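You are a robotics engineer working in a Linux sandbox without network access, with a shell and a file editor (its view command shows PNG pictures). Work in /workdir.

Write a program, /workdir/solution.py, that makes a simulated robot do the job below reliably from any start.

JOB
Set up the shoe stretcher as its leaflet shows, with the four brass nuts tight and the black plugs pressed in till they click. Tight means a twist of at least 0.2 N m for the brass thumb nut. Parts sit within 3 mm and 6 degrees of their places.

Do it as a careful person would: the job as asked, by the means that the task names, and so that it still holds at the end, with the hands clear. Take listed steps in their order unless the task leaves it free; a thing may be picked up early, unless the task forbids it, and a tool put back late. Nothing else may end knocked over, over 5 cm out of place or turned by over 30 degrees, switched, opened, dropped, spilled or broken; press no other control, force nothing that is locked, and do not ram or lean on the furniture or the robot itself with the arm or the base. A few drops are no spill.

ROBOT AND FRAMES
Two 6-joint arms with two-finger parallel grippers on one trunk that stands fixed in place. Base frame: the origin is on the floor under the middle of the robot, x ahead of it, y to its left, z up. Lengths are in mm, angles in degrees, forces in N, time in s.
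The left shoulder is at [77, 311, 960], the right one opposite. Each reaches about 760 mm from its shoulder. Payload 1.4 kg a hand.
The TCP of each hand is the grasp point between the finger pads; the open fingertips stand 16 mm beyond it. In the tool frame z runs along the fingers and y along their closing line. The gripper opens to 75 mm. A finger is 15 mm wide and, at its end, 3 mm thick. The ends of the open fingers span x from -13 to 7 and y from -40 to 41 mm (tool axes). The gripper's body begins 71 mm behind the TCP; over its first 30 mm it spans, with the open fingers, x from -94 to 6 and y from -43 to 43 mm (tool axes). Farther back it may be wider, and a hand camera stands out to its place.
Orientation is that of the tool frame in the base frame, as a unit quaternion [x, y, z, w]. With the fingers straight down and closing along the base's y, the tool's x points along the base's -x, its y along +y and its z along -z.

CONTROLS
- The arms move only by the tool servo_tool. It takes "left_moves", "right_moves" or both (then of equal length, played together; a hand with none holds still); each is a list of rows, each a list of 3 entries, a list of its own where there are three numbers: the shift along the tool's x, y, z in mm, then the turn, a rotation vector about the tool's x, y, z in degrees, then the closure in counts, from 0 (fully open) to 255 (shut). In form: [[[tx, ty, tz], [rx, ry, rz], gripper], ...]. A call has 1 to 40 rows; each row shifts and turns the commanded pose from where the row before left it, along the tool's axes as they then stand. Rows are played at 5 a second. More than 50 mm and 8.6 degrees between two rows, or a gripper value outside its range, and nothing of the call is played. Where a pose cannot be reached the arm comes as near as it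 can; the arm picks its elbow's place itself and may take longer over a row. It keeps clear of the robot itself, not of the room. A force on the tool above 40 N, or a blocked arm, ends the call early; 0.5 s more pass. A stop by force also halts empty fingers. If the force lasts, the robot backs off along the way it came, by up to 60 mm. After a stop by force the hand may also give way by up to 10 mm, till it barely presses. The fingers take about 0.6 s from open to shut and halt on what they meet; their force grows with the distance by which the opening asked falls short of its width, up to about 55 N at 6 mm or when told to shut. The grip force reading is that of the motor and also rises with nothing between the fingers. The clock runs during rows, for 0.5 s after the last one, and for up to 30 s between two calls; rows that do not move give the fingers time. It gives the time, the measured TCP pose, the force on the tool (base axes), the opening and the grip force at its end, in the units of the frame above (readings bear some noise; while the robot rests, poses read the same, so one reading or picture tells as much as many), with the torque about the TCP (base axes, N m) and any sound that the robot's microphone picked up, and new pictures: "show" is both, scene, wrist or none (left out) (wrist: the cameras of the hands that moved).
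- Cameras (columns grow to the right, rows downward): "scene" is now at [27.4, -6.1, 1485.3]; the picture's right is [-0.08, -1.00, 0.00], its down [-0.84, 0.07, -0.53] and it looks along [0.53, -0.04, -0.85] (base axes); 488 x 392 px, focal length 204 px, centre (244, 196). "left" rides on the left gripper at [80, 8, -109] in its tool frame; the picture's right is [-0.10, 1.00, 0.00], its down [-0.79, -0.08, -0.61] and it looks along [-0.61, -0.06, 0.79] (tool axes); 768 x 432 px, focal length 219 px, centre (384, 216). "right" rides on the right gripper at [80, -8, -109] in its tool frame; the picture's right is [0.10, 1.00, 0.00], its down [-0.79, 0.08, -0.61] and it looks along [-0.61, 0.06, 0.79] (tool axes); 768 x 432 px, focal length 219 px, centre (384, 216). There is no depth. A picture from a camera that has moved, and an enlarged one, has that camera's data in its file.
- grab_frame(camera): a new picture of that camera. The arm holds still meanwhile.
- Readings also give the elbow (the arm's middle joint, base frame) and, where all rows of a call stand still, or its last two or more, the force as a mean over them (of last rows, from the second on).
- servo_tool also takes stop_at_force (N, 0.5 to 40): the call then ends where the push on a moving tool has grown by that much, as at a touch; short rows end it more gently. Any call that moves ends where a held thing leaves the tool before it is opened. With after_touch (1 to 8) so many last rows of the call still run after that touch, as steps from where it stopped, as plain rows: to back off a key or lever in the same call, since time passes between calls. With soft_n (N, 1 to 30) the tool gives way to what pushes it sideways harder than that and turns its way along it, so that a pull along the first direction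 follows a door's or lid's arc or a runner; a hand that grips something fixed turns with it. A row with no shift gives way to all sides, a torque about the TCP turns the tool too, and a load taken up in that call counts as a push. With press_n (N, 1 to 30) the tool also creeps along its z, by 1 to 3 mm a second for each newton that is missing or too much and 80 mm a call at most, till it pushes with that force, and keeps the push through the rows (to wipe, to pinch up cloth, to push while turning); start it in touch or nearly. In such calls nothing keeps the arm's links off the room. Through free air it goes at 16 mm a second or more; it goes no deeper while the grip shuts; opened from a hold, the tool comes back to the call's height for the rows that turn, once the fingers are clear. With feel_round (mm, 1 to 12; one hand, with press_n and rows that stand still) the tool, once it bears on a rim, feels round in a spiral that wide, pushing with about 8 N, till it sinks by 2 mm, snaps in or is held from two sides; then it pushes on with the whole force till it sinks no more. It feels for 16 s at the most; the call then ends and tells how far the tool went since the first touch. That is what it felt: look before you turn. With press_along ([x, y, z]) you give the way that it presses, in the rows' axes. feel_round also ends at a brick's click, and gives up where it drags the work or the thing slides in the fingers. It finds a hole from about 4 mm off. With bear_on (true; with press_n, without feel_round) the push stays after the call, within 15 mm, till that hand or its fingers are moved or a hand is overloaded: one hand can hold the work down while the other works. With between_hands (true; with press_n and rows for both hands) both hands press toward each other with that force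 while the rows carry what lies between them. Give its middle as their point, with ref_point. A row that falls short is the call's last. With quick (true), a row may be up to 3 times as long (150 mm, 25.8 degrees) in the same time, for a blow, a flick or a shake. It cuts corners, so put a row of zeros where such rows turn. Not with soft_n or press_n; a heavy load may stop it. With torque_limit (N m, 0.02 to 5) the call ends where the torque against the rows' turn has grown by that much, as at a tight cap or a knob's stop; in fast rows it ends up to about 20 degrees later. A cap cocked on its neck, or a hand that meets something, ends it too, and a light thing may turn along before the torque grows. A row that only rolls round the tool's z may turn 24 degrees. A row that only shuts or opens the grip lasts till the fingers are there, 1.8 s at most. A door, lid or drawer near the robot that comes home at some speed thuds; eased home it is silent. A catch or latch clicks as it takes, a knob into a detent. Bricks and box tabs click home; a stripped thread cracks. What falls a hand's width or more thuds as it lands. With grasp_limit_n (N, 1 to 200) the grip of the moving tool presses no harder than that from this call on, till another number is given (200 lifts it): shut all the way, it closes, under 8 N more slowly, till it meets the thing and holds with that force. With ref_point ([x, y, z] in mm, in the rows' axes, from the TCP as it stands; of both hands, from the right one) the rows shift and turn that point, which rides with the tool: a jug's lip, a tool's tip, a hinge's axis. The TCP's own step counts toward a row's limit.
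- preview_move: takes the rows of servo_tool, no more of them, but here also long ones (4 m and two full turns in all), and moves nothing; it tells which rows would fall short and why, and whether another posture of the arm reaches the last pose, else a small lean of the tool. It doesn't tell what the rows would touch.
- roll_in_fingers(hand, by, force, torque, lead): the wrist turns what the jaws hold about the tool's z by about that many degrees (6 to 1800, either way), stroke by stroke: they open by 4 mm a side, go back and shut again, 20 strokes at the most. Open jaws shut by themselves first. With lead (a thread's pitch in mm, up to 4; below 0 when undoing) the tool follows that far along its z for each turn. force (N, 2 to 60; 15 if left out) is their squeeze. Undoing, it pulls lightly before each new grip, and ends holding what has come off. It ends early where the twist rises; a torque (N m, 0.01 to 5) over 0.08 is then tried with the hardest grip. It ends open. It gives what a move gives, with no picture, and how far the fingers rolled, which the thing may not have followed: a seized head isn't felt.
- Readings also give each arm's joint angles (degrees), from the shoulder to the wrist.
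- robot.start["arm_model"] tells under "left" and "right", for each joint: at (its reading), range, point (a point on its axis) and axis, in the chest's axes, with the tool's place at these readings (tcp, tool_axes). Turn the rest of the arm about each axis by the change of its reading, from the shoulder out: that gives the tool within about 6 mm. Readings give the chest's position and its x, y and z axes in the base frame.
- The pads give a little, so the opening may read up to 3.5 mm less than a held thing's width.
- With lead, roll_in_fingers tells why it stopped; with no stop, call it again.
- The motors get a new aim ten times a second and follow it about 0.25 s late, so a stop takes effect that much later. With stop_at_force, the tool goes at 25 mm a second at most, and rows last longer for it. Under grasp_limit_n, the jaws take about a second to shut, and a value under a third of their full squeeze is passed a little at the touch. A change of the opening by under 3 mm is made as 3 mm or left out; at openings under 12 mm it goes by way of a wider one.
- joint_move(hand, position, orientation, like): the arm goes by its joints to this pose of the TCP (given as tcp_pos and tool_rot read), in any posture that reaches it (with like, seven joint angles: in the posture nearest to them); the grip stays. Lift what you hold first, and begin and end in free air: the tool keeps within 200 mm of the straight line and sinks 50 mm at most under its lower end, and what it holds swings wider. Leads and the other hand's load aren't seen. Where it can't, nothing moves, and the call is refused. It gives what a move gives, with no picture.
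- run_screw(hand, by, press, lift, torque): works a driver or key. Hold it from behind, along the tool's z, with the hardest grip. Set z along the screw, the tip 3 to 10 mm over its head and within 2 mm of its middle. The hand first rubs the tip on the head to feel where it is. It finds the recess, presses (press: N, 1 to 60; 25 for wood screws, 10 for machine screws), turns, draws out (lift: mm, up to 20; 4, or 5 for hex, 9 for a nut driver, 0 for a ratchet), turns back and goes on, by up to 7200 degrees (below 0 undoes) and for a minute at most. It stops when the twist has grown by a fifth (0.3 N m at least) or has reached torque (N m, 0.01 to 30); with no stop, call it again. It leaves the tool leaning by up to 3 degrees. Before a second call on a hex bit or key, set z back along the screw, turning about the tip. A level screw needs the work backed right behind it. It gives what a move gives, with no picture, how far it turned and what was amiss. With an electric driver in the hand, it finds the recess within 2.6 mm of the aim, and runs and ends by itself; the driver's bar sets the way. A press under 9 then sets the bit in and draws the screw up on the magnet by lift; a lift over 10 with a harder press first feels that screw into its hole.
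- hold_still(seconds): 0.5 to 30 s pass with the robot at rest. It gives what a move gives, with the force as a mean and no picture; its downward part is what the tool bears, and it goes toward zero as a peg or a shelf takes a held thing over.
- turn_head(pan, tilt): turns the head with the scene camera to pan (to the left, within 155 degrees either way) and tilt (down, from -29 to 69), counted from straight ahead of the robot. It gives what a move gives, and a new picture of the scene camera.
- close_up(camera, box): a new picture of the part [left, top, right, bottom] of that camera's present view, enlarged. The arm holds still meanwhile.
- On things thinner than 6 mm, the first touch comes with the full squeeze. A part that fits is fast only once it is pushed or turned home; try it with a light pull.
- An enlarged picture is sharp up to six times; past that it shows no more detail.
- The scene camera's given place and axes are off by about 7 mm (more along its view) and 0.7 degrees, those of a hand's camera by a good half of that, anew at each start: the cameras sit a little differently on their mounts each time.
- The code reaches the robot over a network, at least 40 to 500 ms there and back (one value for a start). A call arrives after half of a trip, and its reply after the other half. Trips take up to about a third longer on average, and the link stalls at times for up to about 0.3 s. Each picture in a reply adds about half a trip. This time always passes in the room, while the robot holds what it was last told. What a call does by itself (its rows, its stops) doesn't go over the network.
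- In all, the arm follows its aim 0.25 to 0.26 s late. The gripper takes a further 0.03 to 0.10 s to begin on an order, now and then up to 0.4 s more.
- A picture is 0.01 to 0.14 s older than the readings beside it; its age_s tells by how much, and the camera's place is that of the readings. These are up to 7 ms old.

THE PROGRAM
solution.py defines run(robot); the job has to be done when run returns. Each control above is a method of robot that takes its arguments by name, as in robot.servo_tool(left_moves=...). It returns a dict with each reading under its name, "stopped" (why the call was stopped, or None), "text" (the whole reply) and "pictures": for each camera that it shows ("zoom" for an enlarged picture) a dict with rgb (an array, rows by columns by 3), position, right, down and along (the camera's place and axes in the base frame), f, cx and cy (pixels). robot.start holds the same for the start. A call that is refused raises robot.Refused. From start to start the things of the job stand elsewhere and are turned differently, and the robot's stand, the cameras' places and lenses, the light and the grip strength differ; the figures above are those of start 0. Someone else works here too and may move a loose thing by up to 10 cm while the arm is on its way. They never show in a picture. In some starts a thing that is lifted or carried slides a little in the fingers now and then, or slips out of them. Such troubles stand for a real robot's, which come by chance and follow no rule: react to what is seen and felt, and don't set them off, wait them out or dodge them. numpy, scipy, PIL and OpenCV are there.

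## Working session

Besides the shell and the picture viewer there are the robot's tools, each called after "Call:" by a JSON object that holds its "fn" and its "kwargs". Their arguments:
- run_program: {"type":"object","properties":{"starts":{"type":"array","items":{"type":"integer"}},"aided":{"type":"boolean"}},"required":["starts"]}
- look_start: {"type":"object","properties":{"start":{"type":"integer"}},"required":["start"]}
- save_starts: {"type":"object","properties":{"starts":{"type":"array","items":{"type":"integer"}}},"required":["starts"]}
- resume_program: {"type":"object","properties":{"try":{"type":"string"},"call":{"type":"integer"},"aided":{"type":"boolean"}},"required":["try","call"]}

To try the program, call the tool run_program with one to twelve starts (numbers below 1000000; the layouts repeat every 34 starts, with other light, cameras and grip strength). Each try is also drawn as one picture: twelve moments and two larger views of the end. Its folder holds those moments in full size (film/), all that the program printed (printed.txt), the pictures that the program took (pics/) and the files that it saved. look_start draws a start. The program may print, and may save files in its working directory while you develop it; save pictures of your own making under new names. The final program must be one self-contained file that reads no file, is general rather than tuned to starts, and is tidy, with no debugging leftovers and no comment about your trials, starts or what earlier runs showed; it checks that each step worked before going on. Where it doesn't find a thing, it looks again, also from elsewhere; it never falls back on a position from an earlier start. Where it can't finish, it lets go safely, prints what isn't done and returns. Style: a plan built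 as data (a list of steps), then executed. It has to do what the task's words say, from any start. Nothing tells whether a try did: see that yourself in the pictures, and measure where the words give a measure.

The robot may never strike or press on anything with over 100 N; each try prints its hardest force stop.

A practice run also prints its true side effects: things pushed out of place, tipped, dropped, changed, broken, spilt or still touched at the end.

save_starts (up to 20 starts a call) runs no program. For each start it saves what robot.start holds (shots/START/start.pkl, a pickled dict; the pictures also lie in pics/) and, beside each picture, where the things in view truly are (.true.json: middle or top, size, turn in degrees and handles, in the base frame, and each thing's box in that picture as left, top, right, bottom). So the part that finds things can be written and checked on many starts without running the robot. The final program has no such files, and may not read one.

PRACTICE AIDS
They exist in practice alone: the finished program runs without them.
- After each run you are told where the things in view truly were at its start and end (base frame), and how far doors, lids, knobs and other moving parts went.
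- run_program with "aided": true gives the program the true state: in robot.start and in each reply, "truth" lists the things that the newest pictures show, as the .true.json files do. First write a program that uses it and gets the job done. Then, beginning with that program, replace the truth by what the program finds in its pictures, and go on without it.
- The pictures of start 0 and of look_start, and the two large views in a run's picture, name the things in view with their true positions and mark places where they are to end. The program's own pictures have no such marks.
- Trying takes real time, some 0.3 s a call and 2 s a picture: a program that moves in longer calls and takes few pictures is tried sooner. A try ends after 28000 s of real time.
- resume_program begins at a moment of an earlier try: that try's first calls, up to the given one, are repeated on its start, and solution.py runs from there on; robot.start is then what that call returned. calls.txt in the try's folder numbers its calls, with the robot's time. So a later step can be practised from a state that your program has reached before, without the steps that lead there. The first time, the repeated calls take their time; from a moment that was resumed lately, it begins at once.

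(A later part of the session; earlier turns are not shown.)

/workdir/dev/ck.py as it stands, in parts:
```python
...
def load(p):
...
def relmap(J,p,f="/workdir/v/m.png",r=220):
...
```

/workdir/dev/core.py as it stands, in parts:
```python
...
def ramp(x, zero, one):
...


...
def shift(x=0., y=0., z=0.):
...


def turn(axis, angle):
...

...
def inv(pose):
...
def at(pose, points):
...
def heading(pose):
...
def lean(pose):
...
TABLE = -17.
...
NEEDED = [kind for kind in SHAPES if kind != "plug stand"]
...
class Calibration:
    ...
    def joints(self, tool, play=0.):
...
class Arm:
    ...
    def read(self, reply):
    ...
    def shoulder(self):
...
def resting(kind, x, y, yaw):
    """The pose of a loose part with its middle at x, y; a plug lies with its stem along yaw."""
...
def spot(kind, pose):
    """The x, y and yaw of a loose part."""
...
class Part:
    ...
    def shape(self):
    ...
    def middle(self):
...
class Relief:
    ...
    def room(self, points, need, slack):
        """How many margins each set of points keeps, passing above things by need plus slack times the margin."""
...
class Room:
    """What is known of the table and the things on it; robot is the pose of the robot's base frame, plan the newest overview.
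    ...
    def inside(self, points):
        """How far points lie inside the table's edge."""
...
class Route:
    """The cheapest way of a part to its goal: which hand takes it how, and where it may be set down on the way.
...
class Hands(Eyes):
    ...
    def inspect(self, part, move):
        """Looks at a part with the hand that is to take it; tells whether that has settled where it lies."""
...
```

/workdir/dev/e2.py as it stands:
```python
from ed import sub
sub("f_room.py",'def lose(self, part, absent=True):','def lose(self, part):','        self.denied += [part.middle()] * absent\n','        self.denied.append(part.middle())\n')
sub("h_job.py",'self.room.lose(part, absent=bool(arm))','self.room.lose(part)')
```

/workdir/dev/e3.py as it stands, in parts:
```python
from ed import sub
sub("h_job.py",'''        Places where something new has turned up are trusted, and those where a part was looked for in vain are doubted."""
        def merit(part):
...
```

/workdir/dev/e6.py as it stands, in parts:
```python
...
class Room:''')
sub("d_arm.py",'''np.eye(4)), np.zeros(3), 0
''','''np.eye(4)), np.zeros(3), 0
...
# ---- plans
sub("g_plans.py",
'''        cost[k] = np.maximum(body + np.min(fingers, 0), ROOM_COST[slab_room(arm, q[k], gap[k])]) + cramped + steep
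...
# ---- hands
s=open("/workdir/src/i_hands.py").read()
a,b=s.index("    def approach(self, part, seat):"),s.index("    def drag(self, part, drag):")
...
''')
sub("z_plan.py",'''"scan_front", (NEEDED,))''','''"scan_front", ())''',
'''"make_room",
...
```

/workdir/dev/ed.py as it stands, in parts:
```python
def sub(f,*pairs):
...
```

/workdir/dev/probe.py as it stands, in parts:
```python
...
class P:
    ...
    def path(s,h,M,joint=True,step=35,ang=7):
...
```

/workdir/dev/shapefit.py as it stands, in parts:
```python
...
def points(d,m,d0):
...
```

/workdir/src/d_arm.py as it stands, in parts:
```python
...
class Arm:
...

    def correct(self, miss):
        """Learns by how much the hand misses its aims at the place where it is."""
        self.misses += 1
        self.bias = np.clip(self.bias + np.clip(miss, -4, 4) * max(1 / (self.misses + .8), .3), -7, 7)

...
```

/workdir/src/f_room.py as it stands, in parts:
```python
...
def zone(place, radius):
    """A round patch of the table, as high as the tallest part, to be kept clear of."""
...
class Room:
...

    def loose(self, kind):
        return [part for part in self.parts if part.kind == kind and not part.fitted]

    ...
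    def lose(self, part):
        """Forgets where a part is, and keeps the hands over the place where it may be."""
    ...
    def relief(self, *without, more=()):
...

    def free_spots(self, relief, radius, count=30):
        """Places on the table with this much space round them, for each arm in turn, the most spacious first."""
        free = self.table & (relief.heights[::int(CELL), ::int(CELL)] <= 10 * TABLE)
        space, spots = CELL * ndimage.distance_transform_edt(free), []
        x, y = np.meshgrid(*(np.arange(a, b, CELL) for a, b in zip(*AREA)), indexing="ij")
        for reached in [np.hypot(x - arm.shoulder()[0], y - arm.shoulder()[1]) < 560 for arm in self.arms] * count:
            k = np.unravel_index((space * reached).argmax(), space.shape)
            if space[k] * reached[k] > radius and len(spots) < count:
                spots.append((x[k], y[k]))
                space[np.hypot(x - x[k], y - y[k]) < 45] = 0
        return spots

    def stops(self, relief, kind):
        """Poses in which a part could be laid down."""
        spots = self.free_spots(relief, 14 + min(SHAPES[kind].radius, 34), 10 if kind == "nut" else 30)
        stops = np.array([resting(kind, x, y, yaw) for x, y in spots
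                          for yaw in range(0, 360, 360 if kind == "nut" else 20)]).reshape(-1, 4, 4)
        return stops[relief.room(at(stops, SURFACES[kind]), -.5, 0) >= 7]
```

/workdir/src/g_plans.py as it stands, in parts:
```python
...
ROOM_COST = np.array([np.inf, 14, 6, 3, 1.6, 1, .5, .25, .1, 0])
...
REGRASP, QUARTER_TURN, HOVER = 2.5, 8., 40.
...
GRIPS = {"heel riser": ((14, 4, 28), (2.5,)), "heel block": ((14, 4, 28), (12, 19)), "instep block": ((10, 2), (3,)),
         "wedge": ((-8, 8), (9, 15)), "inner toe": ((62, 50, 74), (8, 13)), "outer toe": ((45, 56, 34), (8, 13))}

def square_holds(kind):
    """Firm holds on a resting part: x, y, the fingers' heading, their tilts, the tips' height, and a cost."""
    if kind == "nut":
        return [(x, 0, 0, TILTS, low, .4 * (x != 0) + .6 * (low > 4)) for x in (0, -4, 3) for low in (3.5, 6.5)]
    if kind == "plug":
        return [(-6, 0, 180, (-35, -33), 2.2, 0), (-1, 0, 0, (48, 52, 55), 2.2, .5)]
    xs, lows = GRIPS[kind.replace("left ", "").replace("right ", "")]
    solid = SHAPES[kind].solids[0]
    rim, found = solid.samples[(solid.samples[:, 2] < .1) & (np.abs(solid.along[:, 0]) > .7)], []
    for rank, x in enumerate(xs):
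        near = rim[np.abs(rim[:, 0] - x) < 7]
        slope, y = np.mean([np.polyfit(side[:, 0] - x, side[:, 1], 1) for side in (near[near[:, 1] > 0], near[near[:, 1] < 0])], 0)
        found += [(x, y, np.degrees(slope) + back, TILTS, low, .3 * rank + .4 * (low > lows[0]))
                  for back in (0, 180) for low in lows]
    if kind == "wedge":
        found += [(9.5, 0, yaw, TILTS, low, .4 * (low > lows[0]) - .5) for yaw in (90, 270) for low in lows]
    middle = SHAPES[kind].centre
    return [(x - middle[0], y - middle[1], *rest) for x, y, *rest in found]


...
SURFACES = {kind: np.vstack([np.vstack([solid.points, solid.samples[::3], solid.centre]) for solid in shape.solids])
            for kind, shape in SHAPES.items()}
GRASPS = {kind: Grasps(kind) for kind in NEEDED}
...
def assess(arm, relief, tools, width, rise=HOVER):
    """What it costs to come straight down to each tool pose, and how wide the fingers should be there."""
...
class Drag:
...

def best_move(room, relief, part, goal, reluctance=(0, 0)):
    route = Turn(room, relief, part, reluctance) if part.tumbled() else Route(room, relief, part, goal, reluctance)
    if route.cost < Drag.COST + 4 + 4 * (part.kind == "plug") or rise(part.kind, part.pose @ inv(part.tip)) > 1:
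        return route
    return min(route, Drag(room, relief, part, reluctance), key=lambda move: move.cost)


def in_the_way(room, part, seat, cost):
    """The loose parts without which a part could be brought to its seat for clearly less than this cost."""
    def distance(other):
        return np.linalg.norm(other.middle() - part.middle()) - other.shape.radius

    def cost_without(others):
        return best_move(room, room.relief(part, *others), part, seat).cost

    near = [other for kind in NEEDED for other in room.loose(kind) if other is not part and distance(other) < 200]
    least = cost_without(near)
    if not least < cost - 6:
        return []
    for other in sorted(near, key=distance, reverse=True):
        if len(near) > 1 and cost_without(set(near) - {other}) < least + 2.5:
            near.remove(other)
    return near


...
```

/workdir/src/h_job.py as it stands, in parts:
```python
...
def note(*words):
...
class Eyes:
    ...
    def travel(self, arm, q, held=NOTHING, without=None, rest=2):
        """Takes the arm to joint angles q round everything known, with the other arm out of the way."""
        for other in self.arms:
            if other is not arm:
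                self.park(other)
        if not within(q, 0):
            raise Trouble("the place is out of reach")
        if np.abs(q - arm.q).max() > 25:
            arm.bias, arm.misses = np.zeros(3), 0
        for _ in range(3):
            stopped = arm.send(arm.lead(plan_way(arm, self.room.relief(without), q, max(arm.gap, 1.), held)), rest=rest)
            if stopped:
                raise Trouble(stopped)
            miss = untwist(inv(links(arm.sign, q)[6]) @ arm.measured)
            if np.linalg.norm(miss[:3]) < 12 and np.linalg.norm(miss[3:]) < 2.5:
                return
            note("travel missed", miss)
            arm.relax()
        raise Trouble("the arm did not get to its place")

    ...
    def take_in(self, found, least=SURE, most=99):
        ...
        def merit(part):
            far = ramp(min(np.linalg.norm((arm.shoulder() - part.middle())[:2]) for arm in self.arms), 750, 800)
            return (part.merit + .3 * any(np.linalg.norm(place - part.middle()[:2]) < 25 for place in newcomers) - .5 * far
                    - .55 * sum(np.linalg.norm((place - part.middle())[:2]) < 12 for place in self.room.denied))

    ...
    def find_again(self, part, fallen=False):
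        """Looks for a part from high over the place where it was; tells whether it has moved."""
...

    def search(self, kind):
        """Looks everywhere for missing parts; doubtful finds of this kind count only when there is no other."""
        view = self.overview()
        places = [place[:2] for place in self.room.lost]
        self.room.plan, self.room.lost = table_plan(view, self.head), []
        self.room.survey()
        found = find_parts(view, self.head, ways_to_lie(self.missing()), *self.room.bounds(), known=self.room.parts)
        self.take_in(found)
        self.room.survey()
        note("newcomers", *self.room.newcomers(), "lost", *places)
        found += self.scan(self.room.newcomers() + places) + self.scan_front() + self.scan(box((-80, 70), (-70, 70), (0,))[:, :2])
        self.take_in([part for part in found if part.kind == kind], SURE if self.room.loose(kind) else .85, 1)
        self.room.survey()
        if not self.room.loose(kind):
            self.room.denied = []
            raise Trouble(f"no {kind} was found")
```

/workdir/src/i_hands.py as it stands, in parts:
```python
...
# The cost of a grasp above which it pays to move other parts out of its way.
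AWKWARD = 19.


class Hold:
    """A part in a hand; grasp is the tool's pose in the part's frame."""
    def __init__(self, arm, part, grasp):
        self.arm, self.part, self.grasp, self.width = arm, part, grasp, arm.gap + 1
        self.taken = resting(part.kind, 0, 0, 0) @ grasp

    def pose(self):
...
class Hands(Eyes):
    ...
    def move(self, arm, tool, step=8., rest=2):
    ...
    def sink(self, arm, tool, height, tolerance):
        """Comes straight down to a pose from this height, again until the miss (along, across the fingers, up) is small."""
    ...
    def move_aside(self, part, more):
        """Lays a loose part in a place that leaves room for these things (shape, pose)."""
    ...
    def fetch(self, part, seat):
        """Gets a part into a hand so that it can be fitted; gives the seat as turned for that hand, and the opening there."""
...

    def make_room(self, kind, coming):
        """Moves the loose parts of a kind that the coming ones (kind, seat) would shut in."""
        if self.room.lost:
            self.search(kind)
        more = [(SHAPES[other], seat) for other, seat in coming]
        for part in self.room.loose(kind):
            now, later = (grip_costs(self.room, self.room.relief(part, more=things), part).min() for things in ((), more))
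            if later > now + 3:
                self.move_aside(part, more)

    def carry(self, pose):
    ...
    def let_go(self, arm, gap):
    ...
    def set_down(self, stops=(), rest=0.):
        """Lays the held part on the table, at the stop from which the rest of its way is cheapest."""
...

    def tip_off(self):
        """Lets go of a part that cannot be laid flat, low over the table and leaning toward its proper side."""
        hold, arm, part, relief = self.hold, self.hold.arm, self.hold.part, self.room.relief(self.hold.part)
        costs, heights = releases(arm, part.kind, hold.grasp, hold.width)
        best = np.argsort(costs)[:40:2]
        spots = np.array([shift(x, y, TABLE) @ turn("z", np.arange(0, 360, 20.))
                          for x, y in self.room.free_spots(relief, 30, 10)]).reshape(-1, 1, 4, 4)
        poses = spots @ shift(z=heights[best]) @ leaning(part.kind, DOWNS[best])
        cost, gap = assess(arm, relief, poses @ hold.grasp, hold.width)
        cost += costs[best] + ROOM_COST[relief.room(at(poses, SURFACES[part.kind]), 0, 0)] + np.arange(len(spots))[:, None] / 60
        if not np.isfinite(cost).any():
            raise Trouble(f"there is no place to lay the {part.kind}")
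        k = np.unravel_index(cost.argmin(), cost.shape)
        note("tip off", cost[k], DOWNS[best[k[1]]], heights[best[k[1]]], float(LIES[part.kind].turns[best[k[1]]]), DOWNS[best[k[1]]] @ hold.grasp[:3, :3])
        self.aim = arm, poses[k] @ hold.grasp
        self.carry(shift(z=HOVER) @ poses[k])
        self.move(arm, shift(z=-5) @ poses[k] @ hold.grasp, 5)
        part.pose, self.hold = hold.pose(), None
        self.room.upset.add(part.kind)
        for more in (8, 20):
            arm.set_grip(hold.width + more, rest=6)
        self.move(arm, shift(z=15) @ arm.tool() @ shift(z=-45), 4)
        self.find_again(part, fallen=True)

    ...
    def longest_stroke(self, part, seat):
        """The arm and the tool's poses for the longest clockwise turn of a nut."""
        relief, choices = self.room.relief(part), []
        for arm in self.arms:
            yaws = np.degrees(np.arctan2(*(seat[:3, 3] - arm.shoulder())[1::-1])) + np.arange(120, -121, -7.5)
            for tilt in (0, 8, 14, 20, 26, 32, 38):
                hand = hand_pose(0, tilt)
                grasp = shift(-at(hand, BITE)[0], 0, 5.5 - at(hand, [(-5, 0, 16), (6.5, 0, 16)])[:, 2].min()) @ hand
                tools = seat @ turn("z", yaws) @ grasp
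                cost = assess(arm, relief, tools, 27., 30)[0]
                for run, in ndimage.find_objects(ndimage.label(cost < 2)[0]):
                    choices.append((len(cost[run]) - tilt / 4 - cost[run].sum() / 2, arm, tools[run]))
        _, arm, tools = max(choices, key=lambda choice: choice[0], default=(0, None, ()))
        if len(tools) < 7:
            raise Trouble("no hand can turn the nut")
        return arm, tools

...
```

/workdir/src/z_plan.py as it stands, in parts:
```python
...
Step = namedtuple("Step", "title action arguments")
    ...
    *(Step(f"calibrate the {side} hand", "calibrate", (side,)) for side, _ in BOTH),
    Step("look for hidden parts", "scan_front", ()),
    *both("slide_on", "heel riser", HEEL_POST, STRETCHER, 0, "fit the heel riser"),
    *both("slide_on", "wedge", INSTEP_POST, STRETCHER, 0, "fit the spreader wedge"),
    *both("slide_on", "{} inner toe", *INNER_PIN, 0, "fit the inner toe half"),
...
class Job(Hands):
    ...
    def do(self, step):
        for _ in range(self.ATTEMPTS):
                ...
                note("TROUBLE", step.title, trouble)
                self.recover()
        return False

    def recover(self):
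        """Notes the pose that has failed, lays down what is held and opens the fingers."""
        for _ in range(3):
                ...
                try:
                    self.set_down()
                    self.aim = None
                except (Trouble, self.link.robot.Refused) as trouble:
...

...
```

```bash
cd /workdir; cat dev/lab.py dev/ck.py dev/ed.py dev/sm.py release.py build.py; ls runs | tail -30
```

```text
"""dev harness: overlays, logs, checkpoints"""
import os
os.environ.setdefault("OMP_NUM_THREADS","1"); os.environ.setdefault("OPENBLAS_NUM_THREADS","1")
import core as K, numpy as np, cv2, pickle, copy, time, traceback
from core import *
np.set_printoptions(precision=1,suppress=True,linewidth=220)
N=[0]; LOG=[]; OV={"on":True}
def note(*w): print(N[0],*[("%.2f"%x if isinstance(x,float) else x) for x in w],file=open("notes.txt","a"))
K.note=note
_call=K.Link.call
KNOWN=("left_","right_","chest","head","right joints","left joints","text","stopped","pictures","clock","stops so far")
def call(s,control,**kw):
    r=_call(s,control,**kw); N[0]+=1
    LOG.append({k:v for k,v in r.items() if k!="pictures"}|dict(n=N[0],call=control,kw=kw,cmd={h:a.command.copy() for h,a in s.arms.items()},q={h:a.q for h,a in s.arms.items()}))
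    if r.get("stopped"): note("   !",control,r["stopped"])
    x={k:v for k,v in r.items() if not k.startswith(KNOWN) and not(isinstance(v,str) and v=="" and (k=="taken" or "f, cx" in k))}
    if x: note("   +",x)
    return r
K.Link.call=call
_track=K.track
def track(view,shape,guess,doubt,cover=(),*a,**k):
    f=_track(view,shape,guess,doubt,cover,*a,**k)
    kind=[k_ for k_,v in SHAPES.items() if v is shape]
    if kind and kind[0] in OV.get("dump",()) and view.size[0]<1000:
        os.makedirs("views",exist_ok=True); v=copy.copy(view); v.rgb=v.rgb.astype(np.float16); pickle.dump((kind[0],v,f.pose,cover[:1],f.share),open(f"views/{N[0]:04d}.pkl","wb"))
    if not OV["on"] or view.size[0]>1000: return f
    if OV.get("view") is not view: OV.update(view=view,im=np.uint8(np.clip(view.rgb[...,::-1]/255,0,1)**.7*255).copy(),n=N[0])
    im=OV["im"]
    for pose,col in ((guess,(0,0,255)),(f.pose,(0,255,0))):
        for u in view.pixels(at(pose,visible_edges(view,shape,pose,cover)[1])).round().astype(int): im[u[1]:u[1]+(2 if col[1] else 1),u[0]:u[0]+(2 if col[1] else 1)]=col
    os.makedirs("ov",exist_ok=True); cv2.putText(im,str(OV["n"]),(3,16),0,.6,(255,0,255),2); cv2.imwrite(f"ov/{OV['n']:04d}.jpg",im,[1,88]); return f
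K.track=track
def save(): pickle.dump(LOG,open("log.pkl","wb"))
def keep(name,job,extra=None):
    for l in job.link.lenses.values(): l.rgb=None
    r=job.link.robot; job.link.robot=None; os.makedirs("ck",exist_ok=True); pickle.dump((job,extra,N[0]),open(f"ck/{name}.pkl","wb")); job.link.robot=r; note("CHECKPOINT",name)
def back(path,robot):
    job,extra,N[0]=pickle.load(open("/workdir/runs/"+path+".pkl","rb")); job.link.robot=robot; return job,extra
def upgrade(J):
    """bring an older checkpoint up to date"""
    for a in J.arms:
        if not hasattr(a,"shunned"): a.shunned=[]
        c=a.calibration
        if not hasattr(c,"tie"):
            k=Calibration(c.sign,c.base); k.views,k.finger_views=c.views,c.finger_views; [k.solve() for _ in range(4)]; a.calibration=k
    if not hasattr(J.room,"bare"): J.room.bare=J.room.table&(J.room.clutter<=TABLE); J.room.upset=set()
    for p in J.room.parts:
        p.kind=p.kind.replace("spare bar","plug stand")
        if not hasattr(p,"ambiguous"): p.ambiguous=p.kind=="plug"
    return J
def txt():
    r=LOG[-1]; note("     TEXT",[l for l in r["text"].split("\n") if l.split(":")[0] not in r])
def go(robot,ck=None,first=0,last=99):
    """run the plan from a checkpoint, keeping one after every step"""
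    try:
        if ck:
            J,i=back(ck,robot); J.__class__=Job; upgrade(J); first=first or i+1
        else: J=Job(robot)
        for i,step in list(enumerate(PLAN))[first:last+1]:
            t=time.process_time(); ok=J.do(step); note("STEP",i,step.title,ok,"clock %.0f cpu %.0f"%(max([l.get("clock",0) for l in LOG[-9:]]+[0]),time.process_time()-t))
            if not ok: print("FAILED",i,step.title); break
            keep(f"s{i}",J,i)
        else: print("DONE")
        J.withdraw()
    except Exception: traceback.print_exc(file=__import__("sys").stdout)
    save()
def auto(robot,cases):
    """cases: (run, step of checkpoint, last step); picks the one whose moment this is"""
    def gap(c):
        L=pickle.load(open(f"/workdir/runs/{c[0]}/log.pkl","rb")); n=[int(l.split()[0]) for l in open(f"/workdir/runs/{c[0]}/notes.txt") if l.strip().endswith(f"CHECKPOINT s{c[1]}")][0]
        r=[x for x in L if x["n"]<=n and "left_tcp_pos" in x][-1]
        return abs(r["clock"]-robot.start.get("clock",0))
    c=min(cases,key=gap); print("case",c,gap(c)); go(robot,f"{c[0]}/ck/s{c[1]}",last=c[2])
from lab import *
import lab,sys
K.note=print
def load(p):
    J,i,n=pickle.load(open("/workdir/runs/"+p+".pkl","rb"))
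    for q in J.room.parts: q.kind=q.kind.replace("spare bar","plug stand")
    return upgrade(J)
def near(J,x,y): return min(J.room.parts,key=lambda p:np.linalg.norm(at(inv(J.room.robot),p.middle())[:2]-(x,y)))
def relmap(J,p,f="/workdir/v/m.png",r=220):
    room=J.room; rel=room.relief()
    H=np.clip((rel.heights/10+17)*4,0,255).astype(np.uint8); im=cv2.applyColorMap(H,cv2.COLORMAP_TURBO)
    T=cv2.resize(np.uint8(room.table),None,fx=2,fy=2,interpolation=0); im[(T==0)&(H==0)]=128
    c=(p.middle()[:2]-AREA[0]).astype(int); im=cv2.copyMakeBorder(im,r,r,r,r,0)[c[0]:c[0]+2*r,c[1]:c[1]+2*r].copy(); cv2.circle(im,(r,r),30,(255,255,255))
    return im[::-1,::-1]
def sub(f,*pairs):
    s=open('/workdir/src/'+f).read()
    for a,b in zip(pairs[::2],pairs[1::2]):
        assert s.count(a)==1,(f,a,s.count(a))
        s=s.replace(a,b)
    open('/workdir/src/'+f,'w').write(s)
"""summary of runs: python3 sm.py 051"""
import glob,sys,re
for d in sorted(glob.glob(f"/workdir/runs/{sys.argv[1]}_start*"),key=lambda d:int(d.split("start")[1])):
    try: L=open(d+"/notes.txt").read().split("\n")
    except Exception: print(d,"no notes"); continue
    steps=[l for l in L if " STEP " in l]; print("==",d.split("/")[-1],steps[-1][:110] if steps else "")
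    last=None;n=0
    for l in L:
        if "TROUBLE" in l or "   ! " in l and "twist" not in l and "torque" not in l:
            k=l.split(" ",1)[1]
            if k==last: n+=1; continue
            if n: print("      x",n); n=0
            last=k; print("   ",l[:170].replace("TROUBLE ",""))
    if n: print("      x",n)
"""dev only: writes the self-contained solution.py from src/, without the note() statements"""
import ast,glob,re,sys,subprocess
src="".join(open(f).read() for f in sorted(glob.glob("/workdir/src/[a-z]_*.py")))
lines=src.split("\n"); drop=set()
for n in ast.walk(ast.parse(src)):
    if isinstance(n,ast.Expr) and isinstance(n.value,ast.Call) and getattr(n.value.func,"id","")=="note": drop|=set(range(n.lineno-1,n.end_lineno))
    if isinstance(n,ast.FunctionDef) and n.name=="note": drop|=set(range(n.lineno-1,n.end_lineno+2))
out="\n".join(l for i,l in enumerate(lines) if i not in drop)
ast.parse(out); assert not re.search(r"\bnote\(",out)
open(sys.argv[1] if len(sys.argv)>1 else "/workdir/solution.py","w").write(out); print(len(out.split("\n")),"lines")
import glob,sys
src="".join(open(f).read() for f in sorted(glob.glob("/workdir/src/[a-z]_*.py")))
open(sys.argv[1] if len(sys.argv)>1 else "/workdir/dev/core.py","w").write(src)
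056_start27
057_start28
057_start29
057_start30
057_start31
057_start32
057_start33
058_start25
059_start25
060_start1
060_start25
060_start27
060_start3
060_start31
060_start33
060_start47
060_start59
061_start47
062_start34
062_start35
062_start36
062_start37
062_start38
062_start39
062_start40
062_start41
062_start42
062_start43
062_start44
062_start45
```

```bash
cd /workdir/dev && cat > /tmp/t1.py <<'E'
import sys; sys.path.insert(0,"/workdir/dev")
from ck import *
J=load("062_start35/ck/s3"); room=J.room
for p in room.parts:
    print(p.kind, p.middle(), [round(float(np.linalg.norm((p.middle()-a.shoulder())[:2]))) for a in J.arms], "inside",room.inside(p.middle()), round(float(spot(p.kind,p.pose)[2])))
print([a.shoulder() for a in J.arms])
p=min(room.parts,key=lambda p:np.linalg.norm(p.middle()[:2]-(269,-405)))
cv2.imwrite("/workdir/v/m.png",relmap(J,p,r=330))
E
python3 /tmp/t1.py
```

```text
heel block [-167.7  186.     0. ] [317, 613] inside 50.0 74
heel block [  47.9 -392.3    0. ] [842, 543] inside 34.0 87
instep block [ 209.5 -325.1   -7. ] [905, 701] inside 102.0 115
plug stand [ -85.2 -352.7   -8.5] [733, 407] inside 74.0 0
plug stand [-85.3 352.8  -8.5] [397, 798] inside 132.0 0
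instep block [-168.7  422.5   -7. ] [341, 823] inside 48.0 85
left outer toe [ 73.5 236.   -4. ] [548, 803] inside 290.0 -7
right outer toe [  -9.4 -266.8   -4. ] [708, 487] inside 160.0 7
heel riser [-189.6  -46.   -11. ] [424, 417] inside 28.0 -90
heel riser [ -70.1 -164.5  -11. ] [592, 455] inside 146.0 -71
plug [-182.1  118.8   -8. ] [328, 549] inside 34.0 -92
nut [-143.3 -235.6  -10. ] [603, 362] inside 74.0 0
plug [ 269.4 -405.2   -8. ] [1003, 765] inside 22.0 46
nut [-196.  -269.5  -10. ] [605, 303] inside 22.0 0
nut [-54.8 139.4 -10. ] [438, 644] inside 162.0 0
wedge [ 237.8 -248.2   -4. ] [879, 735] inside 178.0 173
nut [-137.   274.8  -10. ] [336, 705] inside 80.0 0
plug [163.4 330.5  -8. ] [640, 933] inside 380.0 -97
wedge [-50.4 246.8  -4. ] [424, 730] inside 166.0 133
plug [-121.6 -302.7   -8. ] [671, 372] inside 96.0 59
left inner toe [ 67.9 157.8  -4. ] [552, 745] inside 284.0 8
right inner toe [  77.4 -158.7   -4. ] [697, 596] inside 268.0 -11
[array([-473.4,  268.6,  201.3]), array([-491.9, -334. ,  202.9])]
```

View /workdir/v/m.png

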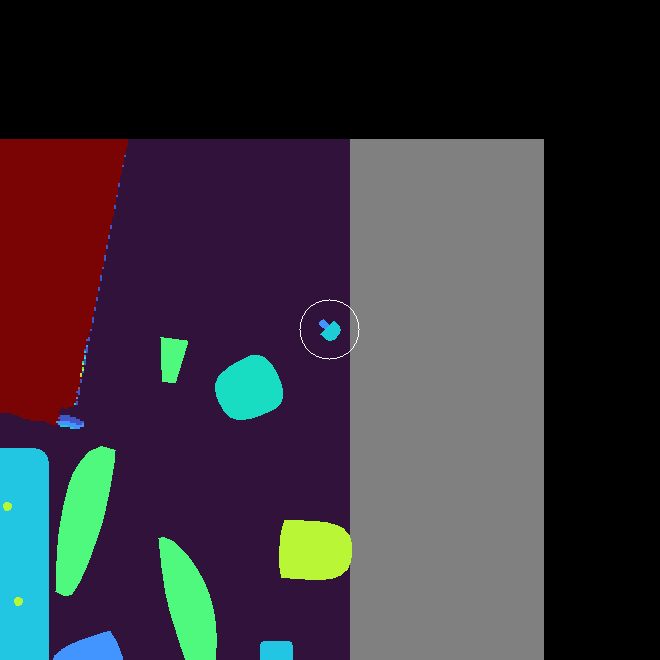

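```bash
cd /workdir && cat > /tmp/e1.py <<'E'
import sys; sys.path.insert(0,"/workdir/dev")
from ed import sub
sub("g_plans.py",
'''"inner toe": ((62, 50, 74), (8, 13)), "outer toe": ((45, 56, 34), (8, 13))}''',
'''"inner toe": ((62, 50, 74, 2), (8, 13)), "outer toe": ((45, 56, 34, 2), (8, 13))}''',
'''    return [(x - middle[0], y - middle[1], *rest) for x, y, *rest in found]''',
'''    return [(x - middle[0], y - middle[1], *rest, cost + 3 * ramp(middle[0] - x, 30, 50)) for x, y, *rest, cost in found]''',
'''def best_move(room''',
'''class Rake:
    """The cheapest way to sweep a part that no hand reaches toward an arm, with the straight side of a toe half.

    The toe half goes from start along way; in_the_way are the loose parts that it would meet."""

    def __init__(self, room, part):
        loose, arm = room.loose(*NEEDED), min(room.arms, key=lambda arm: arm.distance(part.middle()))
        self.cost, relief, body = np.inf, room.relief(*loose), at(part.pose, SURFACES[part.kind])
        for toe, angle in product([other for other in loose if "toe" in other.kind and other is not part], (18, 24, 30, 36)):
            front, grasps = toe.shape.points[toe.shape.points[:, 0] > 100], GRASPS[toe.kind]
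            edge = max(front[:, 1], key=abs)
            facing = shift(*part.middle()[:2], TABLE + 2) @ turn("z", arm.bearing(part.middle()) + np.sign(edge) * angle)
            along, across = (at(inv(facing), body)[:, :2] * (1, np.sign(edge))).T
            start = facing @ shift(.4 * along.max() + 18 - front[:, 0].max(), np.sign(edge) * (across.min() - 8) - edge)
            way = 110 * np.sign(edge) * facing[:3, 1]
            swept = np.vstack([at(start, SURFACES[toe.kind]), body + (0, 0, 2)]) + np.linspace(0 * way, way, 12)[:, None]
            met = [other for other in loose if other not in (part, toe)
                   and np.linalg.norm((swept - other.middle())[..., :2], axis=-1).min() < other.shape.radius + 15]
            cost = (assess(arm, relief, start @ grasps.pose[grasps.firm], 30.)[0].min() + ROOM_COST[relief.room(swept, 0, 0).min()]
                    + 4 * len(met) + arm.distance(toe.middle()) / 200 - angle / 4)
            if cost < self.cost and room.inside(part.middle() + way) > 30:
                self.cost, self.toe, self.start, self.way, self.in_the_way = cost, toe, start, way, met


def best_move(room''',
'''    near = [other for kind in NEEDED for other in room.loose(kind) if other''','''    near = [other for other in room.loose(*NEEDED) if other''')
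sub("f_room.py",
'''    def loose(self, kind):
        return [part for part in self.parts if part.kind == kind and not part.fitted]''',
'''    def loose(self, *kinds):
        return [part for part in self.parts if part.kind in kinds and not part.fitted]''')
sub("d_arm.py",
'''    def correct(self, miss):''',
'''    def distance(self, point):
        return np.linalg.norm((point - self.shoulder())[:2])

    def bearing(self, point):
        return np.degrees(np.arctan2(*(point - self.shoulder())[1::-1]))

    def correct(self, miss):''')
sub("h_job.py",
'''min(np.linalg.norm((arm.shoulder() - part.middle())[:2]) for arm in self.arms)''','''min(arm.distance(part.middle()) for arm in self.arms)''',
'''    def search(self, kind):
        """Looks everywhere for missing parts; doubtful finds of this kind count only when there is no other."""''',
'''    def search(self, kind=None):
        """Looks everywhere for missing parts; doubtful finds count only if they are of this kind and there is no other."""''',
'''        if not self.room.loose(kind):
            self.room.denied''','''        if kind and not self.room.loose(kind):
            self.room.denied''')
sub("i_hands.py",
'''AWKWARD = 19.
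''','''AWKWARD = 19.
# How far from a shoulder the fingers can still drag a part.
REACH = 742.
''',
'''        self.taken = resting(part.kind, 0, 0, 0) @ grasp
''','''        self.taken, self.source = resting(part.kind, 0, 0, 0) @ grasp, arm.tool()
''',
'''np.degrees(np.arctan2(*(seat[:3, 3] - arm.shoulder())[1::-1])) + np.arange''','''arm.bearing(seat[:3, 3]) + np.arange''',
'''    def make_room(self, kind, coming):''',
'''    def bring_in(self):
        """Rakes the parts that lie beyond the hands' reach nearer."""
        def far():
            return min(arm.distance(part.middle()) for arm in self.arms) > REACH

        if self.room.lost:
            self.search()
        for part in self.room.loose(*NEEDED):
            if far():
                self.find_again(part)
            for _ in range(6):
                rake = far() and Rake(self.room, part)
                if not rake or not np.isfinite(rake.cost):
                    break
                if rake.in_the_way:
                    self.move_aside(rake.in_the_way[0], [zone(part.middle() + rake.way / 2, 230)])
                else:
                    self.rake(part, rake)

    def rake(self, part, rake):
        self.fetch(rake.toe, rake.start)
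        arm, tool = self.aim = self.hold.arm, rake.start @ self.hold.grasp
        self.carry(shift(z=HOVER) @ rake.start)
        self.sink(arm, tool, HOVER, (5, 3, 3))
        self.move(arm, shift(*rake.way) @ tool, 4)
        note("raked", arm.tool()[:3, 3] - tool[:3, 3], arm.force)
        part.pose, part.ambiguous = shift(*.93 * (arm.tool() - tool)[:2, 3]) @ part.pose, part.kind == "plug"
        self.move(arm, shift(*-.1 * rake.way[:2], HOVER) @ arm.tool(), 5)
        self.set_down()
        self.find_again(part)

    def make_room(self, kind, coming):''',
'''    def tip_off(self):''',
'''    def put_back(self):
        """Lays the held part down where it was taken."""
        hold = self.hold
        self.carry(shift(z=HOVER) @ hold.source @ inv(hold.grasp))
        self.move(hold.arm, hold.source, 5)
        self.let_go(hold.arm, hold.width + 10)
        self.room.lose(hold.part)

    def tip_off(self):''')
sub("z_plan.py",
'''    Step("look for hidden parts", "scan_front", ()),
''','''    Step("look for hidden parts", "scan_front", ()),
    Step("rake in what lies out of reach", "bring_in", ()),
''',
'''                self.recover()
        return False
''','''                self.recover()
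                if self.hold:
                    break
        return False
''',
'''        for _ in range(3):
            hold = self.hold''','''        for lay_down in (self.set_down, self.set_down, self.set_down, self.put_back, self.put_back):
            hold = self.hold''',
'''                    self.set_down()
                    self.aim = None''','''                    lay_down()
                    self.aim = None''')
E
python3 /tmp/e1.py && python3 build.py && cd dev && cat > /tmp/t1.py <<'E'
import sys,time; sys.path.insert(0,"/workdir/dev")
from ck import *
for run in ("062_start35/ck/s3","060_start1/ck/s3"):
    J=load(run); room=J.room
    p=min(room.parts,key=lambda p:np.linalg.norm(p.middle()[:2]-(269,-405)))
    t=time.time(); r=Rake(room,p); print(time.time()-t,r.cost)
    print(r.toe.kind,r.start[:3,3],heading(r.start),r.way,[o.kind for o in r.in_the_way])
    rel=room.relief(r.toe,*r.in_the_way)
    t=time.time(); m=best_move(room,rel,r.toe,r.start); print(time.time()-t,m.cost,m.arm.name,m.firm,m.grasp[:3,3],lean(m.tool),len(m.stops))
    g=GRASPS[r.toe.kind]; c=assess(J.arms[1],rel,r.start@g.pose[g.firm],30.)[0]; k=np.isfinite(c); print(np.c_[c[k],g.pose[g.firm][k][:,:3,3],180-lean(g.pose[g.firm][k])])
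E
python3 /tmp/t1.py
```

```text
0.21791958808898926 9.24112337893516
left inner toe [ 167.5 -472.2  -15. ] 12.655438487966528 [-24.1 107.3   0. ] ['instep block', 'wedge']Traceback (most recent call last):
  File "/tmp/t1.py", line 9, in <module>
    t=time.time(); m=best_move(room,rel,r.toe,r.start); print(time.time()-t,m.cost,m.arm.name,m.firm,m.grasp[:3,3],lean(m.tool),len(m.stops))
                                                                                              ^^^^^^
AttributeError: 'Drag' object has no attribute 'firm'
```

```bash
cd /workdir/dev && cat > /tmp/t1.py <<'E'
import sys,time; sys.path.insert(0,"/workdir/dev")
from ck import *
for run in ("062_start35/ck/s3","060_start1/ck/s3"):
    J=load(run); room=J.room
    p=min(room.parts,key=lambda p:np.linalg.norm(p.middle()[:2]-(269,-405)))
    t=time.time(); r=Rake(room,p); print(time.time()-t,r.cost)
    print(r.toe.kind,r.start[:3,3],heading(r.start),r.way,[o.kind for o in r.in_the_way])
    for toe in room.loose(r.toe.kind):
        rel=room.relief(r.toe,*r.in_the_way)
        t=time.time(); m=Route(room,rel,r.toe,r.start); print(time.time()-t,m.cost,m.arm.name,m.firm,m.grasp[:3,3],lean(m.tool),len(m.stops),m.rest[:5])
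        g=GRASPS[r.toe.kind]; c=assess(J.arms[1],rel,r.start@g.pose[g.firm],30.)[0]; k=np.isfinite(c); print(np.c_[c[k],g.pose[g.firm][k][:,:3,3],180-lean(g.pose[g.firm][k]),J.arms[1].calibration.joints(r.start@g.pose[g.firm][k])])
E
python3 /tmp/t1.py
```

```text
0.21549129486083984 9.24112337893516
left inner toe [ 167.5 -472.2  -15. ] 12.655438487966528 [-24.1 107.3   0. ] ['instep block', 'wedge']
0.5204894542694092 inf left True [64.8  2.9 24.4] 150.0 76 [18.8  inf  inf  inf  inf]
[[  3.3  -6.5  -1.   22.5  55.  -17.   76.   47.   12.3  64.8 -19.8]
 [  2.   -6.5  -1.   27.5  55.  -17.   75.4  47.1  12.8  64.8 -19.8]]
0.2058272361755371 9.302778029225413
left inner toe [ 167.4 -472.1  -15. ] 12.609807364687267 [-24.  107.3   0. ] ['instep block', 'wedge']
0.5380103588104248 inf left True [64.8  2.9 24.4] 150.0 77 [18.9  inf  inf  inf  inf]
[[  3.4  -6.5  -1.   22.5  55.  -17.   76.2  46.6  12.4  64.7 -19.8]
 [  2.1  -6.5  -1.   27.5  55.  -17.   75.6  46.8  13.   64.7 -19.8]]
```

```bash
cd /workdir/dev && cat > /tmp/t1.py <<'E'
import sys,time; sys.path.insert(0,"/workdir/dev")
from ck import *
J=load("062_start35/ck/s3"); room=J.room; arm=J.arms[1]
part=min(room.parts,key=lambda p:np.linalg.norm(p.middle()[:2]-(269,-405)))
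relief=room.relief(*room.loose(*NEEDED)); body=at(part.pose,SURFACES["plug"])
for kind in ("left inner toe","right outer toe"):
  toe=room.loose(kind)[0]
  front, grasps = toe.shape.points[toe.shape.points[:, 0] > 100], GRASPS[toe.kind]
  edge = max(front[:, 1], key=abs)
  for angle in (10,18,24,30,36):
    facing = shift(*part.middle()[:2], TABLE + 2) @ turn("z", arm.bearing(part.middle()) + np.sign(edge) * angle)
    along, across = (at(inv(facing), body)[:, :2] * (1, np.sign(edge))).T
    start = facing @ shift(.4 * along.max() + 18 - front[:, 0].max(), np.sign(edge) * (across.min() - 8) - edge)
    k=grasps.firm&(grasps.cost>3)&(grasps.pose[:,0,2]>.5)&(grasps.pose[:,2,3]>0)
    g=grasps.pose[k]; tools=start@g
    c=assess(arm,relief,tools,30.)[0]; q=arm.calibration.joints(tools)
    print(kind,angle); print(np.c_[180-lean(g),g[:,:3,3],c,q][np.isfinite(q).all(1)])
E
python3 /tmp/t1.py
```

```text
left inner toe 10
[[ 45.   -5.7  -0.9  23.9   4.7 -13.4  77.4  38.1  27.1  76.3 -14.8]
 [ 50.   -6.1  -0.9  23.3   1.  -13.9  72.1  52.2  13.3  74.7 -13.8]
 [ 55.   -6.5  -1.   22.5   2.8 -14.4  69.4  61.5   1.7  73.1 -12.6]
 [ 45.   -5.7  -0.9  28.9   4.9 -13.4  76.9  38.   27.7  76.3 -14.8]
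 [ 50.   -6.1  -0.9  28.3   1.  -13.9  71.5  52.2  13.9  74.7 -13.8]
 [ 55.   -6.5  -1.   27.5   1.4 -14.4  68.8  61.6   2.3  73.1 -12.6]]
left inner toe 18
[[ 50.   -6.1  -0.9  23.3   inf -16.4  81.5  32.3  26.5  67.  -21.5]
 [ 55.   -6.5  -1.   22.5   3.3 -17.   76.   47.   12.3  64.8 -19.8]
 [ 50.   -6.1  -0.9  28.3   inf -16.4  80.9  32.3  27.1  67.  -21.5]
 [ 55.   -6.5  -1.   27.5   2.  -17.   75.4  47.1  12.8  64.8 -19.8]]
left inner toe 24
[[ 55.   -6.5  -1.   22.5   inf -18.7  89.6  18.4  30.2  59.  -25.6]
 [ 55.   -6.5  -1.   27.5   inf -18.7  88.7  19.1  30.4  59.  -25.6]]
left inner toe 30
[]
left inner toe 36
[]
right outer toe 10
[[ 45.   -5.7  -1.3  23.9   inf -13.6  83.   26.7  33.   76.  -15.2]
 [ 50.   -6.1  -1.3  23.3   1.8 -14.1  75.   46.2  16.5  74.3 -14.1]
 [ 55.   -6.5  -1.3  22.5   2.8 -14.6  71.6  56.8   4.3  72.7 -12.9]
 [ 45.   -5.7  -1.3  28.9   inf -13.6  82.6  26.4  33.7  75.9 -15.2]
 [ 50.   -6.1  -1.3  28.3   1.9 -14.1  74.4  46.2  17.1  74.3 -14.1]
 [ 55.   -6.5  -1.3  27.5   1.4 -14.6  71.   56.9   4.8  72.7 -12.9]]
right outer toe 18
[[ 55.   -6.5  -1.3  22.5   5.2 -17.1  79.5  39.7  16.2  64.5 -20. ]
 [ 55.   -6.5  -1.3  27.5   4.  -17.1  78.9  39.8  16.7  64.5 -20. ]]
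right outer toe 24
[]
right outer toe 30
[]
right outer toe 36
[]
```

```bash
cd /workdir && cat > /tmp/e1.py <<'E'
import sys,re; sys.path.insert(0,"/workdir/dev")
from ed import sub
s=open("/workdir/src/g_plans.py").read()
a=s.index("class Rake:"); b=s.index("def best_move(")
s=s[:a]+'''class Rake:
    """The cheapest way to sweep a part that no hand reaches toward an arm, with the straight side of a toe half.

    The toe half follows path, turning inward as the part comes nearer; in_the_way are the loose parts that it would meet."""

    STEP = 5.

    def __init__(self, room, part):
        loose, arm = room.loose(*NEEDED), min(room.arms, key=lambda arm: arm.distance(part.middle()))
        self.cost, relief, body = np.inf, room.relief(*loose), at(part.pose, SURFACES[part.kind]) - part.middle() * (1, 1, 0)
        for toe, angle in product([other for other in loose if "toe" in other.kind and other is not part], range(0, 25, 4)):
            front, grasps = toe.shape.points[toe.shape.points[:, 0] > 100], GRASPS[toe.kind]
            edge = max(front[:, 1], key=abs)
            side, places, facings = np.sign(edge), [part.middle() * (1, 1, 0)], []
            while arm.distance(places[-1]) > 715 and len(facings) < 30:
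                facings.append(shift(*places[-1]) @ turn("z", arm.bearing(places[-1]) + side * (angle + len(facings))))
                places.append(at(facings[-1], (0, side * self.STEP, 0)))
            along, across = ((body @ facings[0][:3, :2]) * (1, side)).T
            path = np.array(facings) @ shift(.4 * along.max() + 18 - front[:, 0].max(), side * across.min() - edge, TABLE + 2)
            path = np.vstack([path[:1] @ shift(y=-9 * side), path])
            swept = np.vstack([*at(path[::2], SURFACES[toe.kind]), *(body + place + (0, 0, 2) for place in places[::2])])
            met = [other for other in loose if other not in (part, toe)
                   and np.linalg.norm((swept - other.middle())[:, :2], axis=1).min() < other.shape.radius + 12]
            holds = assess(arm, relief, path[::3, None] @ grasps.pose[grasps.firm], 30.)[0].max(0)
            cost = (np.sort(holds)[:4].clip(0, 8).mean() + holds.min() + ROOM_COST[relief.room(swept[None], 0, 0)[0]]
                    + 4 * len(met) + arm.distance(toe.middle()) / 100 + len(facings) / 5)
            if cost < self.cost and room.inside(places[-1]) > 30:
                self.cost, self.toe, self.path, self.way, self.in_the_way = cost, toe, path, places[-1] - places[0], met


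'''+s[b:]
open("/workdir/src/g_plans.py","w").write(s)
E
python3 /tmp/e1.py; python3 build.py; cd dev;  cat > /tmp/t1.py <<'E'
import sys,time; sys.path.insert(0,"/workdir/dev")
from ck import *
import inspect
src=inspect.getsource(Room.free_spots)
for run in ("062_start35/ck/s3",):
    J=load(run); room=J.room
    p=min(room.parts,key=lambda p:np.linalg.norm(p.middle()[:2]-(269,-405)))
    t=time.time(); r=Rake(room,p); print(time.time()-t,r.cost)
    print(r.toe.kind,r.path[[0,-1],:3,3],heading(r.path[[0,-1]]),r.way,[o.kind for o in r.in_the_way])
    for R in (560,600,640):
        import textwrap
        exec(textwrap.dedent(src).replace("< 560",f"< {R}"),K.__dict__); Room.free_spots=K.free_spots
        for extra in ([],r.in_the_way):
            rel=room.relief(r.toe,*extra)
            t=time.time(); m=Route(room,rel,r.toe,r.path[0]); print(R,time.time()-t,m.cost,m.arm.name,m.firm,m.grasp[:3,3],lean(m.tool),len(m.stops),m.rest[:5])
E
python3 /tmp/t1.py
```

```text
1.0730888843536377 29.05865943516622
left inner toe [[ 150.9 -439.   -15. ]
 [ 160.6 -361.3  -15. ]] [-5.3 34.2] [-36.8 142.1   0. ] ['instep block', 'wedge']
560 0.545870304107666 inf left True [64.8  2.9 24.4] 150.0 76 [16.6  inf  inf  inf  inf]
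560 0.5302138328552246 inf left True [64.8  2.9 24.4] 150.0 76 [16.6  inf  inf  inf  inf]
600 0.5361731052398682 inf left True [64.8  2.9 24.4] 150.0 83 [inf inf inf inf inf]
600 0.5387997627258301 inf left True [64.8  2.9 24.4] 150.0 85 [12.4  inf  inf  inf  inf]
640 0.5634913444519043 inf left True [64.8  2.9 24.4] 150.0 117 [ 8.2  9.5  9.9 14.7 15.5]
640 0.5432403087615967 inf left True [64.8  2.9 24.4] 150.0 136 [8.2 8.2 8.5 8.7 8.9]
```

```bash
cd /workdir && cat > /tmp/e1.py <<'E'
import sys,re; sys.path.insert(0,"/workdir/dev")
from ed import sub
s=open("/workdir/src/g_plans.py").read()
a=s.index("class Rake:"); b=s.index("def best_move(")
s=s[:a]+'''class Rake:
    """A sweep with the straight side of a toe half that brings a part from beyond reach toward an arm.

    The toe half follows path, from this angle on turning inward as the part comes nearer; met are the loose parts in its way."""

    def __init__(self, room, relief, part, toe, angle):
        arm = min(room.arms, key=lambda arm: arm.distance(part.middle()))
        front, grasps = toe.shape.points[toe.shape.points[:, 0] > 100], GRASPS[toe.kind]
        edge = max(front[:, 1], key=abs)
        side, places, facings = np.sign(edge), [part.middle() * (1, 1, 0)], []
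        while arm.distance(places[-1]) > 718 and len(facings) < 32:
            facings.append(shift(*places[-1]) @ turn("z", arm.bearing(places[-1]) + side * (angle + len(facings))))
            places.append(at(facings[-1], (0, 5 * side, 0)))
        body = at(part.pose, SURFACES[part.kind]) - places[0]
        along, across = (body @ facings[0][:3, :2] * (1, side)).T
        path = np.array(facings) @ shift(.4 * along.max() + 18 - front[:, 0].max(), side * across.min() - edge, TABLE + 2)
        self.toe, self.path, self.way = toe, np.vstack([path[:1] @ shift(y=-9 * side), path]), places[-1] - places[0]
        swept = np.vstack([*at(self.path[::2], SURFACES[toe.kind]), *(body + place + (0, 0, 2) for place in places[::2])])
        self.met = [other for other in room.loose(*NEEDED) if other not in (part, toe)
                    and np.linalg.norm((swept - other.middle())[:, :2], axis=1).min() < other.shape.radius + 8]
        self.cost = (assess(arm, relief, self.path[::3, None] @ grasps.pose[grasps.firm], 30.)[0].max(0).min()
                     + ROOM_COST[relief.room(swept[None], 0, 0)[0]] + 4 * len(self.met) + len(facings) / 3
                     + (0 if room.inside(places[-1]) > 30 else np.inf))


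def best_rake(room, part):
    """The cheapest rake, with what it takes to fetch its toe half; None if there is none."""
    relief, rakes = room.relief(*room.loose(*NEEDED)), []
    for toe in room.loose(*(kind for kind in NEEDED if "toe" in kind and kind != part.kind)):
        rake = min((Rake(room, relief, part, toe, angle) for angle in range(0, 25, 3)), key=lambda rake: rake.cost)
        if np.isfinite(rake.cost):
            rake.cost += Route(room, room.relief(toe, *rake.met), toe, rake.path[0]).cost
            rakes += [rake] * int(np.isfinite(rake.cost))
    return min(rakes, key=lambda rake: rake.cost, default=None)


'''+s[b:]
open("/workdir/src/g_plans.py","w").write(s)
sub("f_room.py",
'''    def free_spots(self, relief, radius, count=30):''','''    def free_spots(self, relief, radius, count, reach=560):''',
'''< 560 for arm''','''< reach for arm''',
'''10 if kind == "nut" else 30)''','''10 if kind == "nut" else 30, 640 if "toe" in kind else 560)''')
E
python3 /tmp/e1.py; python3 build.py; cd dev;  cat > /tmp/t1.py <<'E'
import sys,time; sys.path.insert(0,"/workdir/dev")
from ck import *
for run in ("062_start35/ck/s3",):
    J=load(run); room=J.room
    p=min(room.parts,key=lambda p:np.linalg.norm(p.middle()[:2]-(269,-405)))
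    relief=room.relief(*room.loose(*NEEDED))
    for toe in room.loose("right outer toe","left inner toe"):
        for a in range(0,25,3):
            r=Rake(room,relief,p,toe,a); print(toe.kind,a,r.cost,len(r.path),[o.kind for o in r.met],r.way)
    t=time.time(); r=best_rake(room,p); print(time.time()-t,r)
    print(r.cost,r.toe.kind,r.path[[0,-1],:3,3],heading(r.path[[0,-1]]),r.way,[o.kind for o in r.met])
    for extra in ([],r.met):
        rel=room.relief(r.toe,*extra)
        t=time.time(); m=Route(room,rel,r.toe,r.path[0]); print(time.time()-t,m.cost,m.arm.name,m.firm,m.grasp[:3,3],lean(m.tool),len(m.stops),m.rest[:5])
E
python3 /tmp/t1.py
```

```text
right outer toe 0 23.034199635571248 33 ['instep block', 'wedge'] [-42.7 150.2   0. ]
right outer toe 3 inf 32 ['instep block', 'wedge'] [-47.2 144.    0. ]
right outer toe 6 inf 30 ['instep block', 'wedge'] [-48.1 133.8   0. ]
right outer toe 9 inf 27 ['instep block', 'wedge'] [-45.2 119.7   0. ]
right outer toe 12 inf 25 ['instep block'] [-44.9 109.6   0. ]
right outer toe 15 inf 23 ['instep block'] [-44.   99.5   0. ]
right outer toe 18 inf 22 ['instep block'] [-45.8  93.3   0. ]
right outer toe 21 inf 20 ['instep block'] [-43.8  83.4   0. ]
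right outer toe 24 inf 19 ['instep block'] [-44.6  77.4   0. ]
left inner toe 0 20.854191963074474 33 ['instep block', 'wedge'] [-42.7 150.2   0. ]
left inner toe 3 21.838356586716397 32 ['instep block', 'wedge'] [-47.2 144.    0. ]
left inner toe 6 21.513072595417682 30 ['instep block', 'wedge'] [-48.1 133.8   0. ]
left inner toe 9 21.145499718870518 27 ['instep block', 'wedge'] [-45.2 119.7   0. ]
left inner toe 12 inf 25 ['instep block'] [-44.9 109.6   0. ]
left inner toe 15 inf 23 ['instep block'] [-44.   99.5   0. ]
left inner toe 18 inf 22 ['instep block'] [-45.8  93.3   0. ]
left inner toe 21 inf 20 ['instep block'] [-43.8  83.4   0. ]
left inner toe 24 inf 19 ['instep block'] [-44.6  77.4   0. ]
2.3114774227142334 <core.Rake object at 0x7fa387b49b00>
29.18003897900116 right outer toe [[ 157.4 -443.   -15. ]
 [ 166.9 -355.1  -15. ]] [-5.3 36.9] [-42.7 150.2   0. ] ['instep block', 'wedge']
0.19329333305358887 6.145839343429913 right True [25.4  1.7 27.5] 125.00000000000001 40 [7.6 7.6 7.6 7.6 7.6]
0.20618987083435059 6.145839343429913 right True [25.4  1.7 27.5] 125.00000000000001 40 [7.6 7.6 7.6 7.6 7.6]
```

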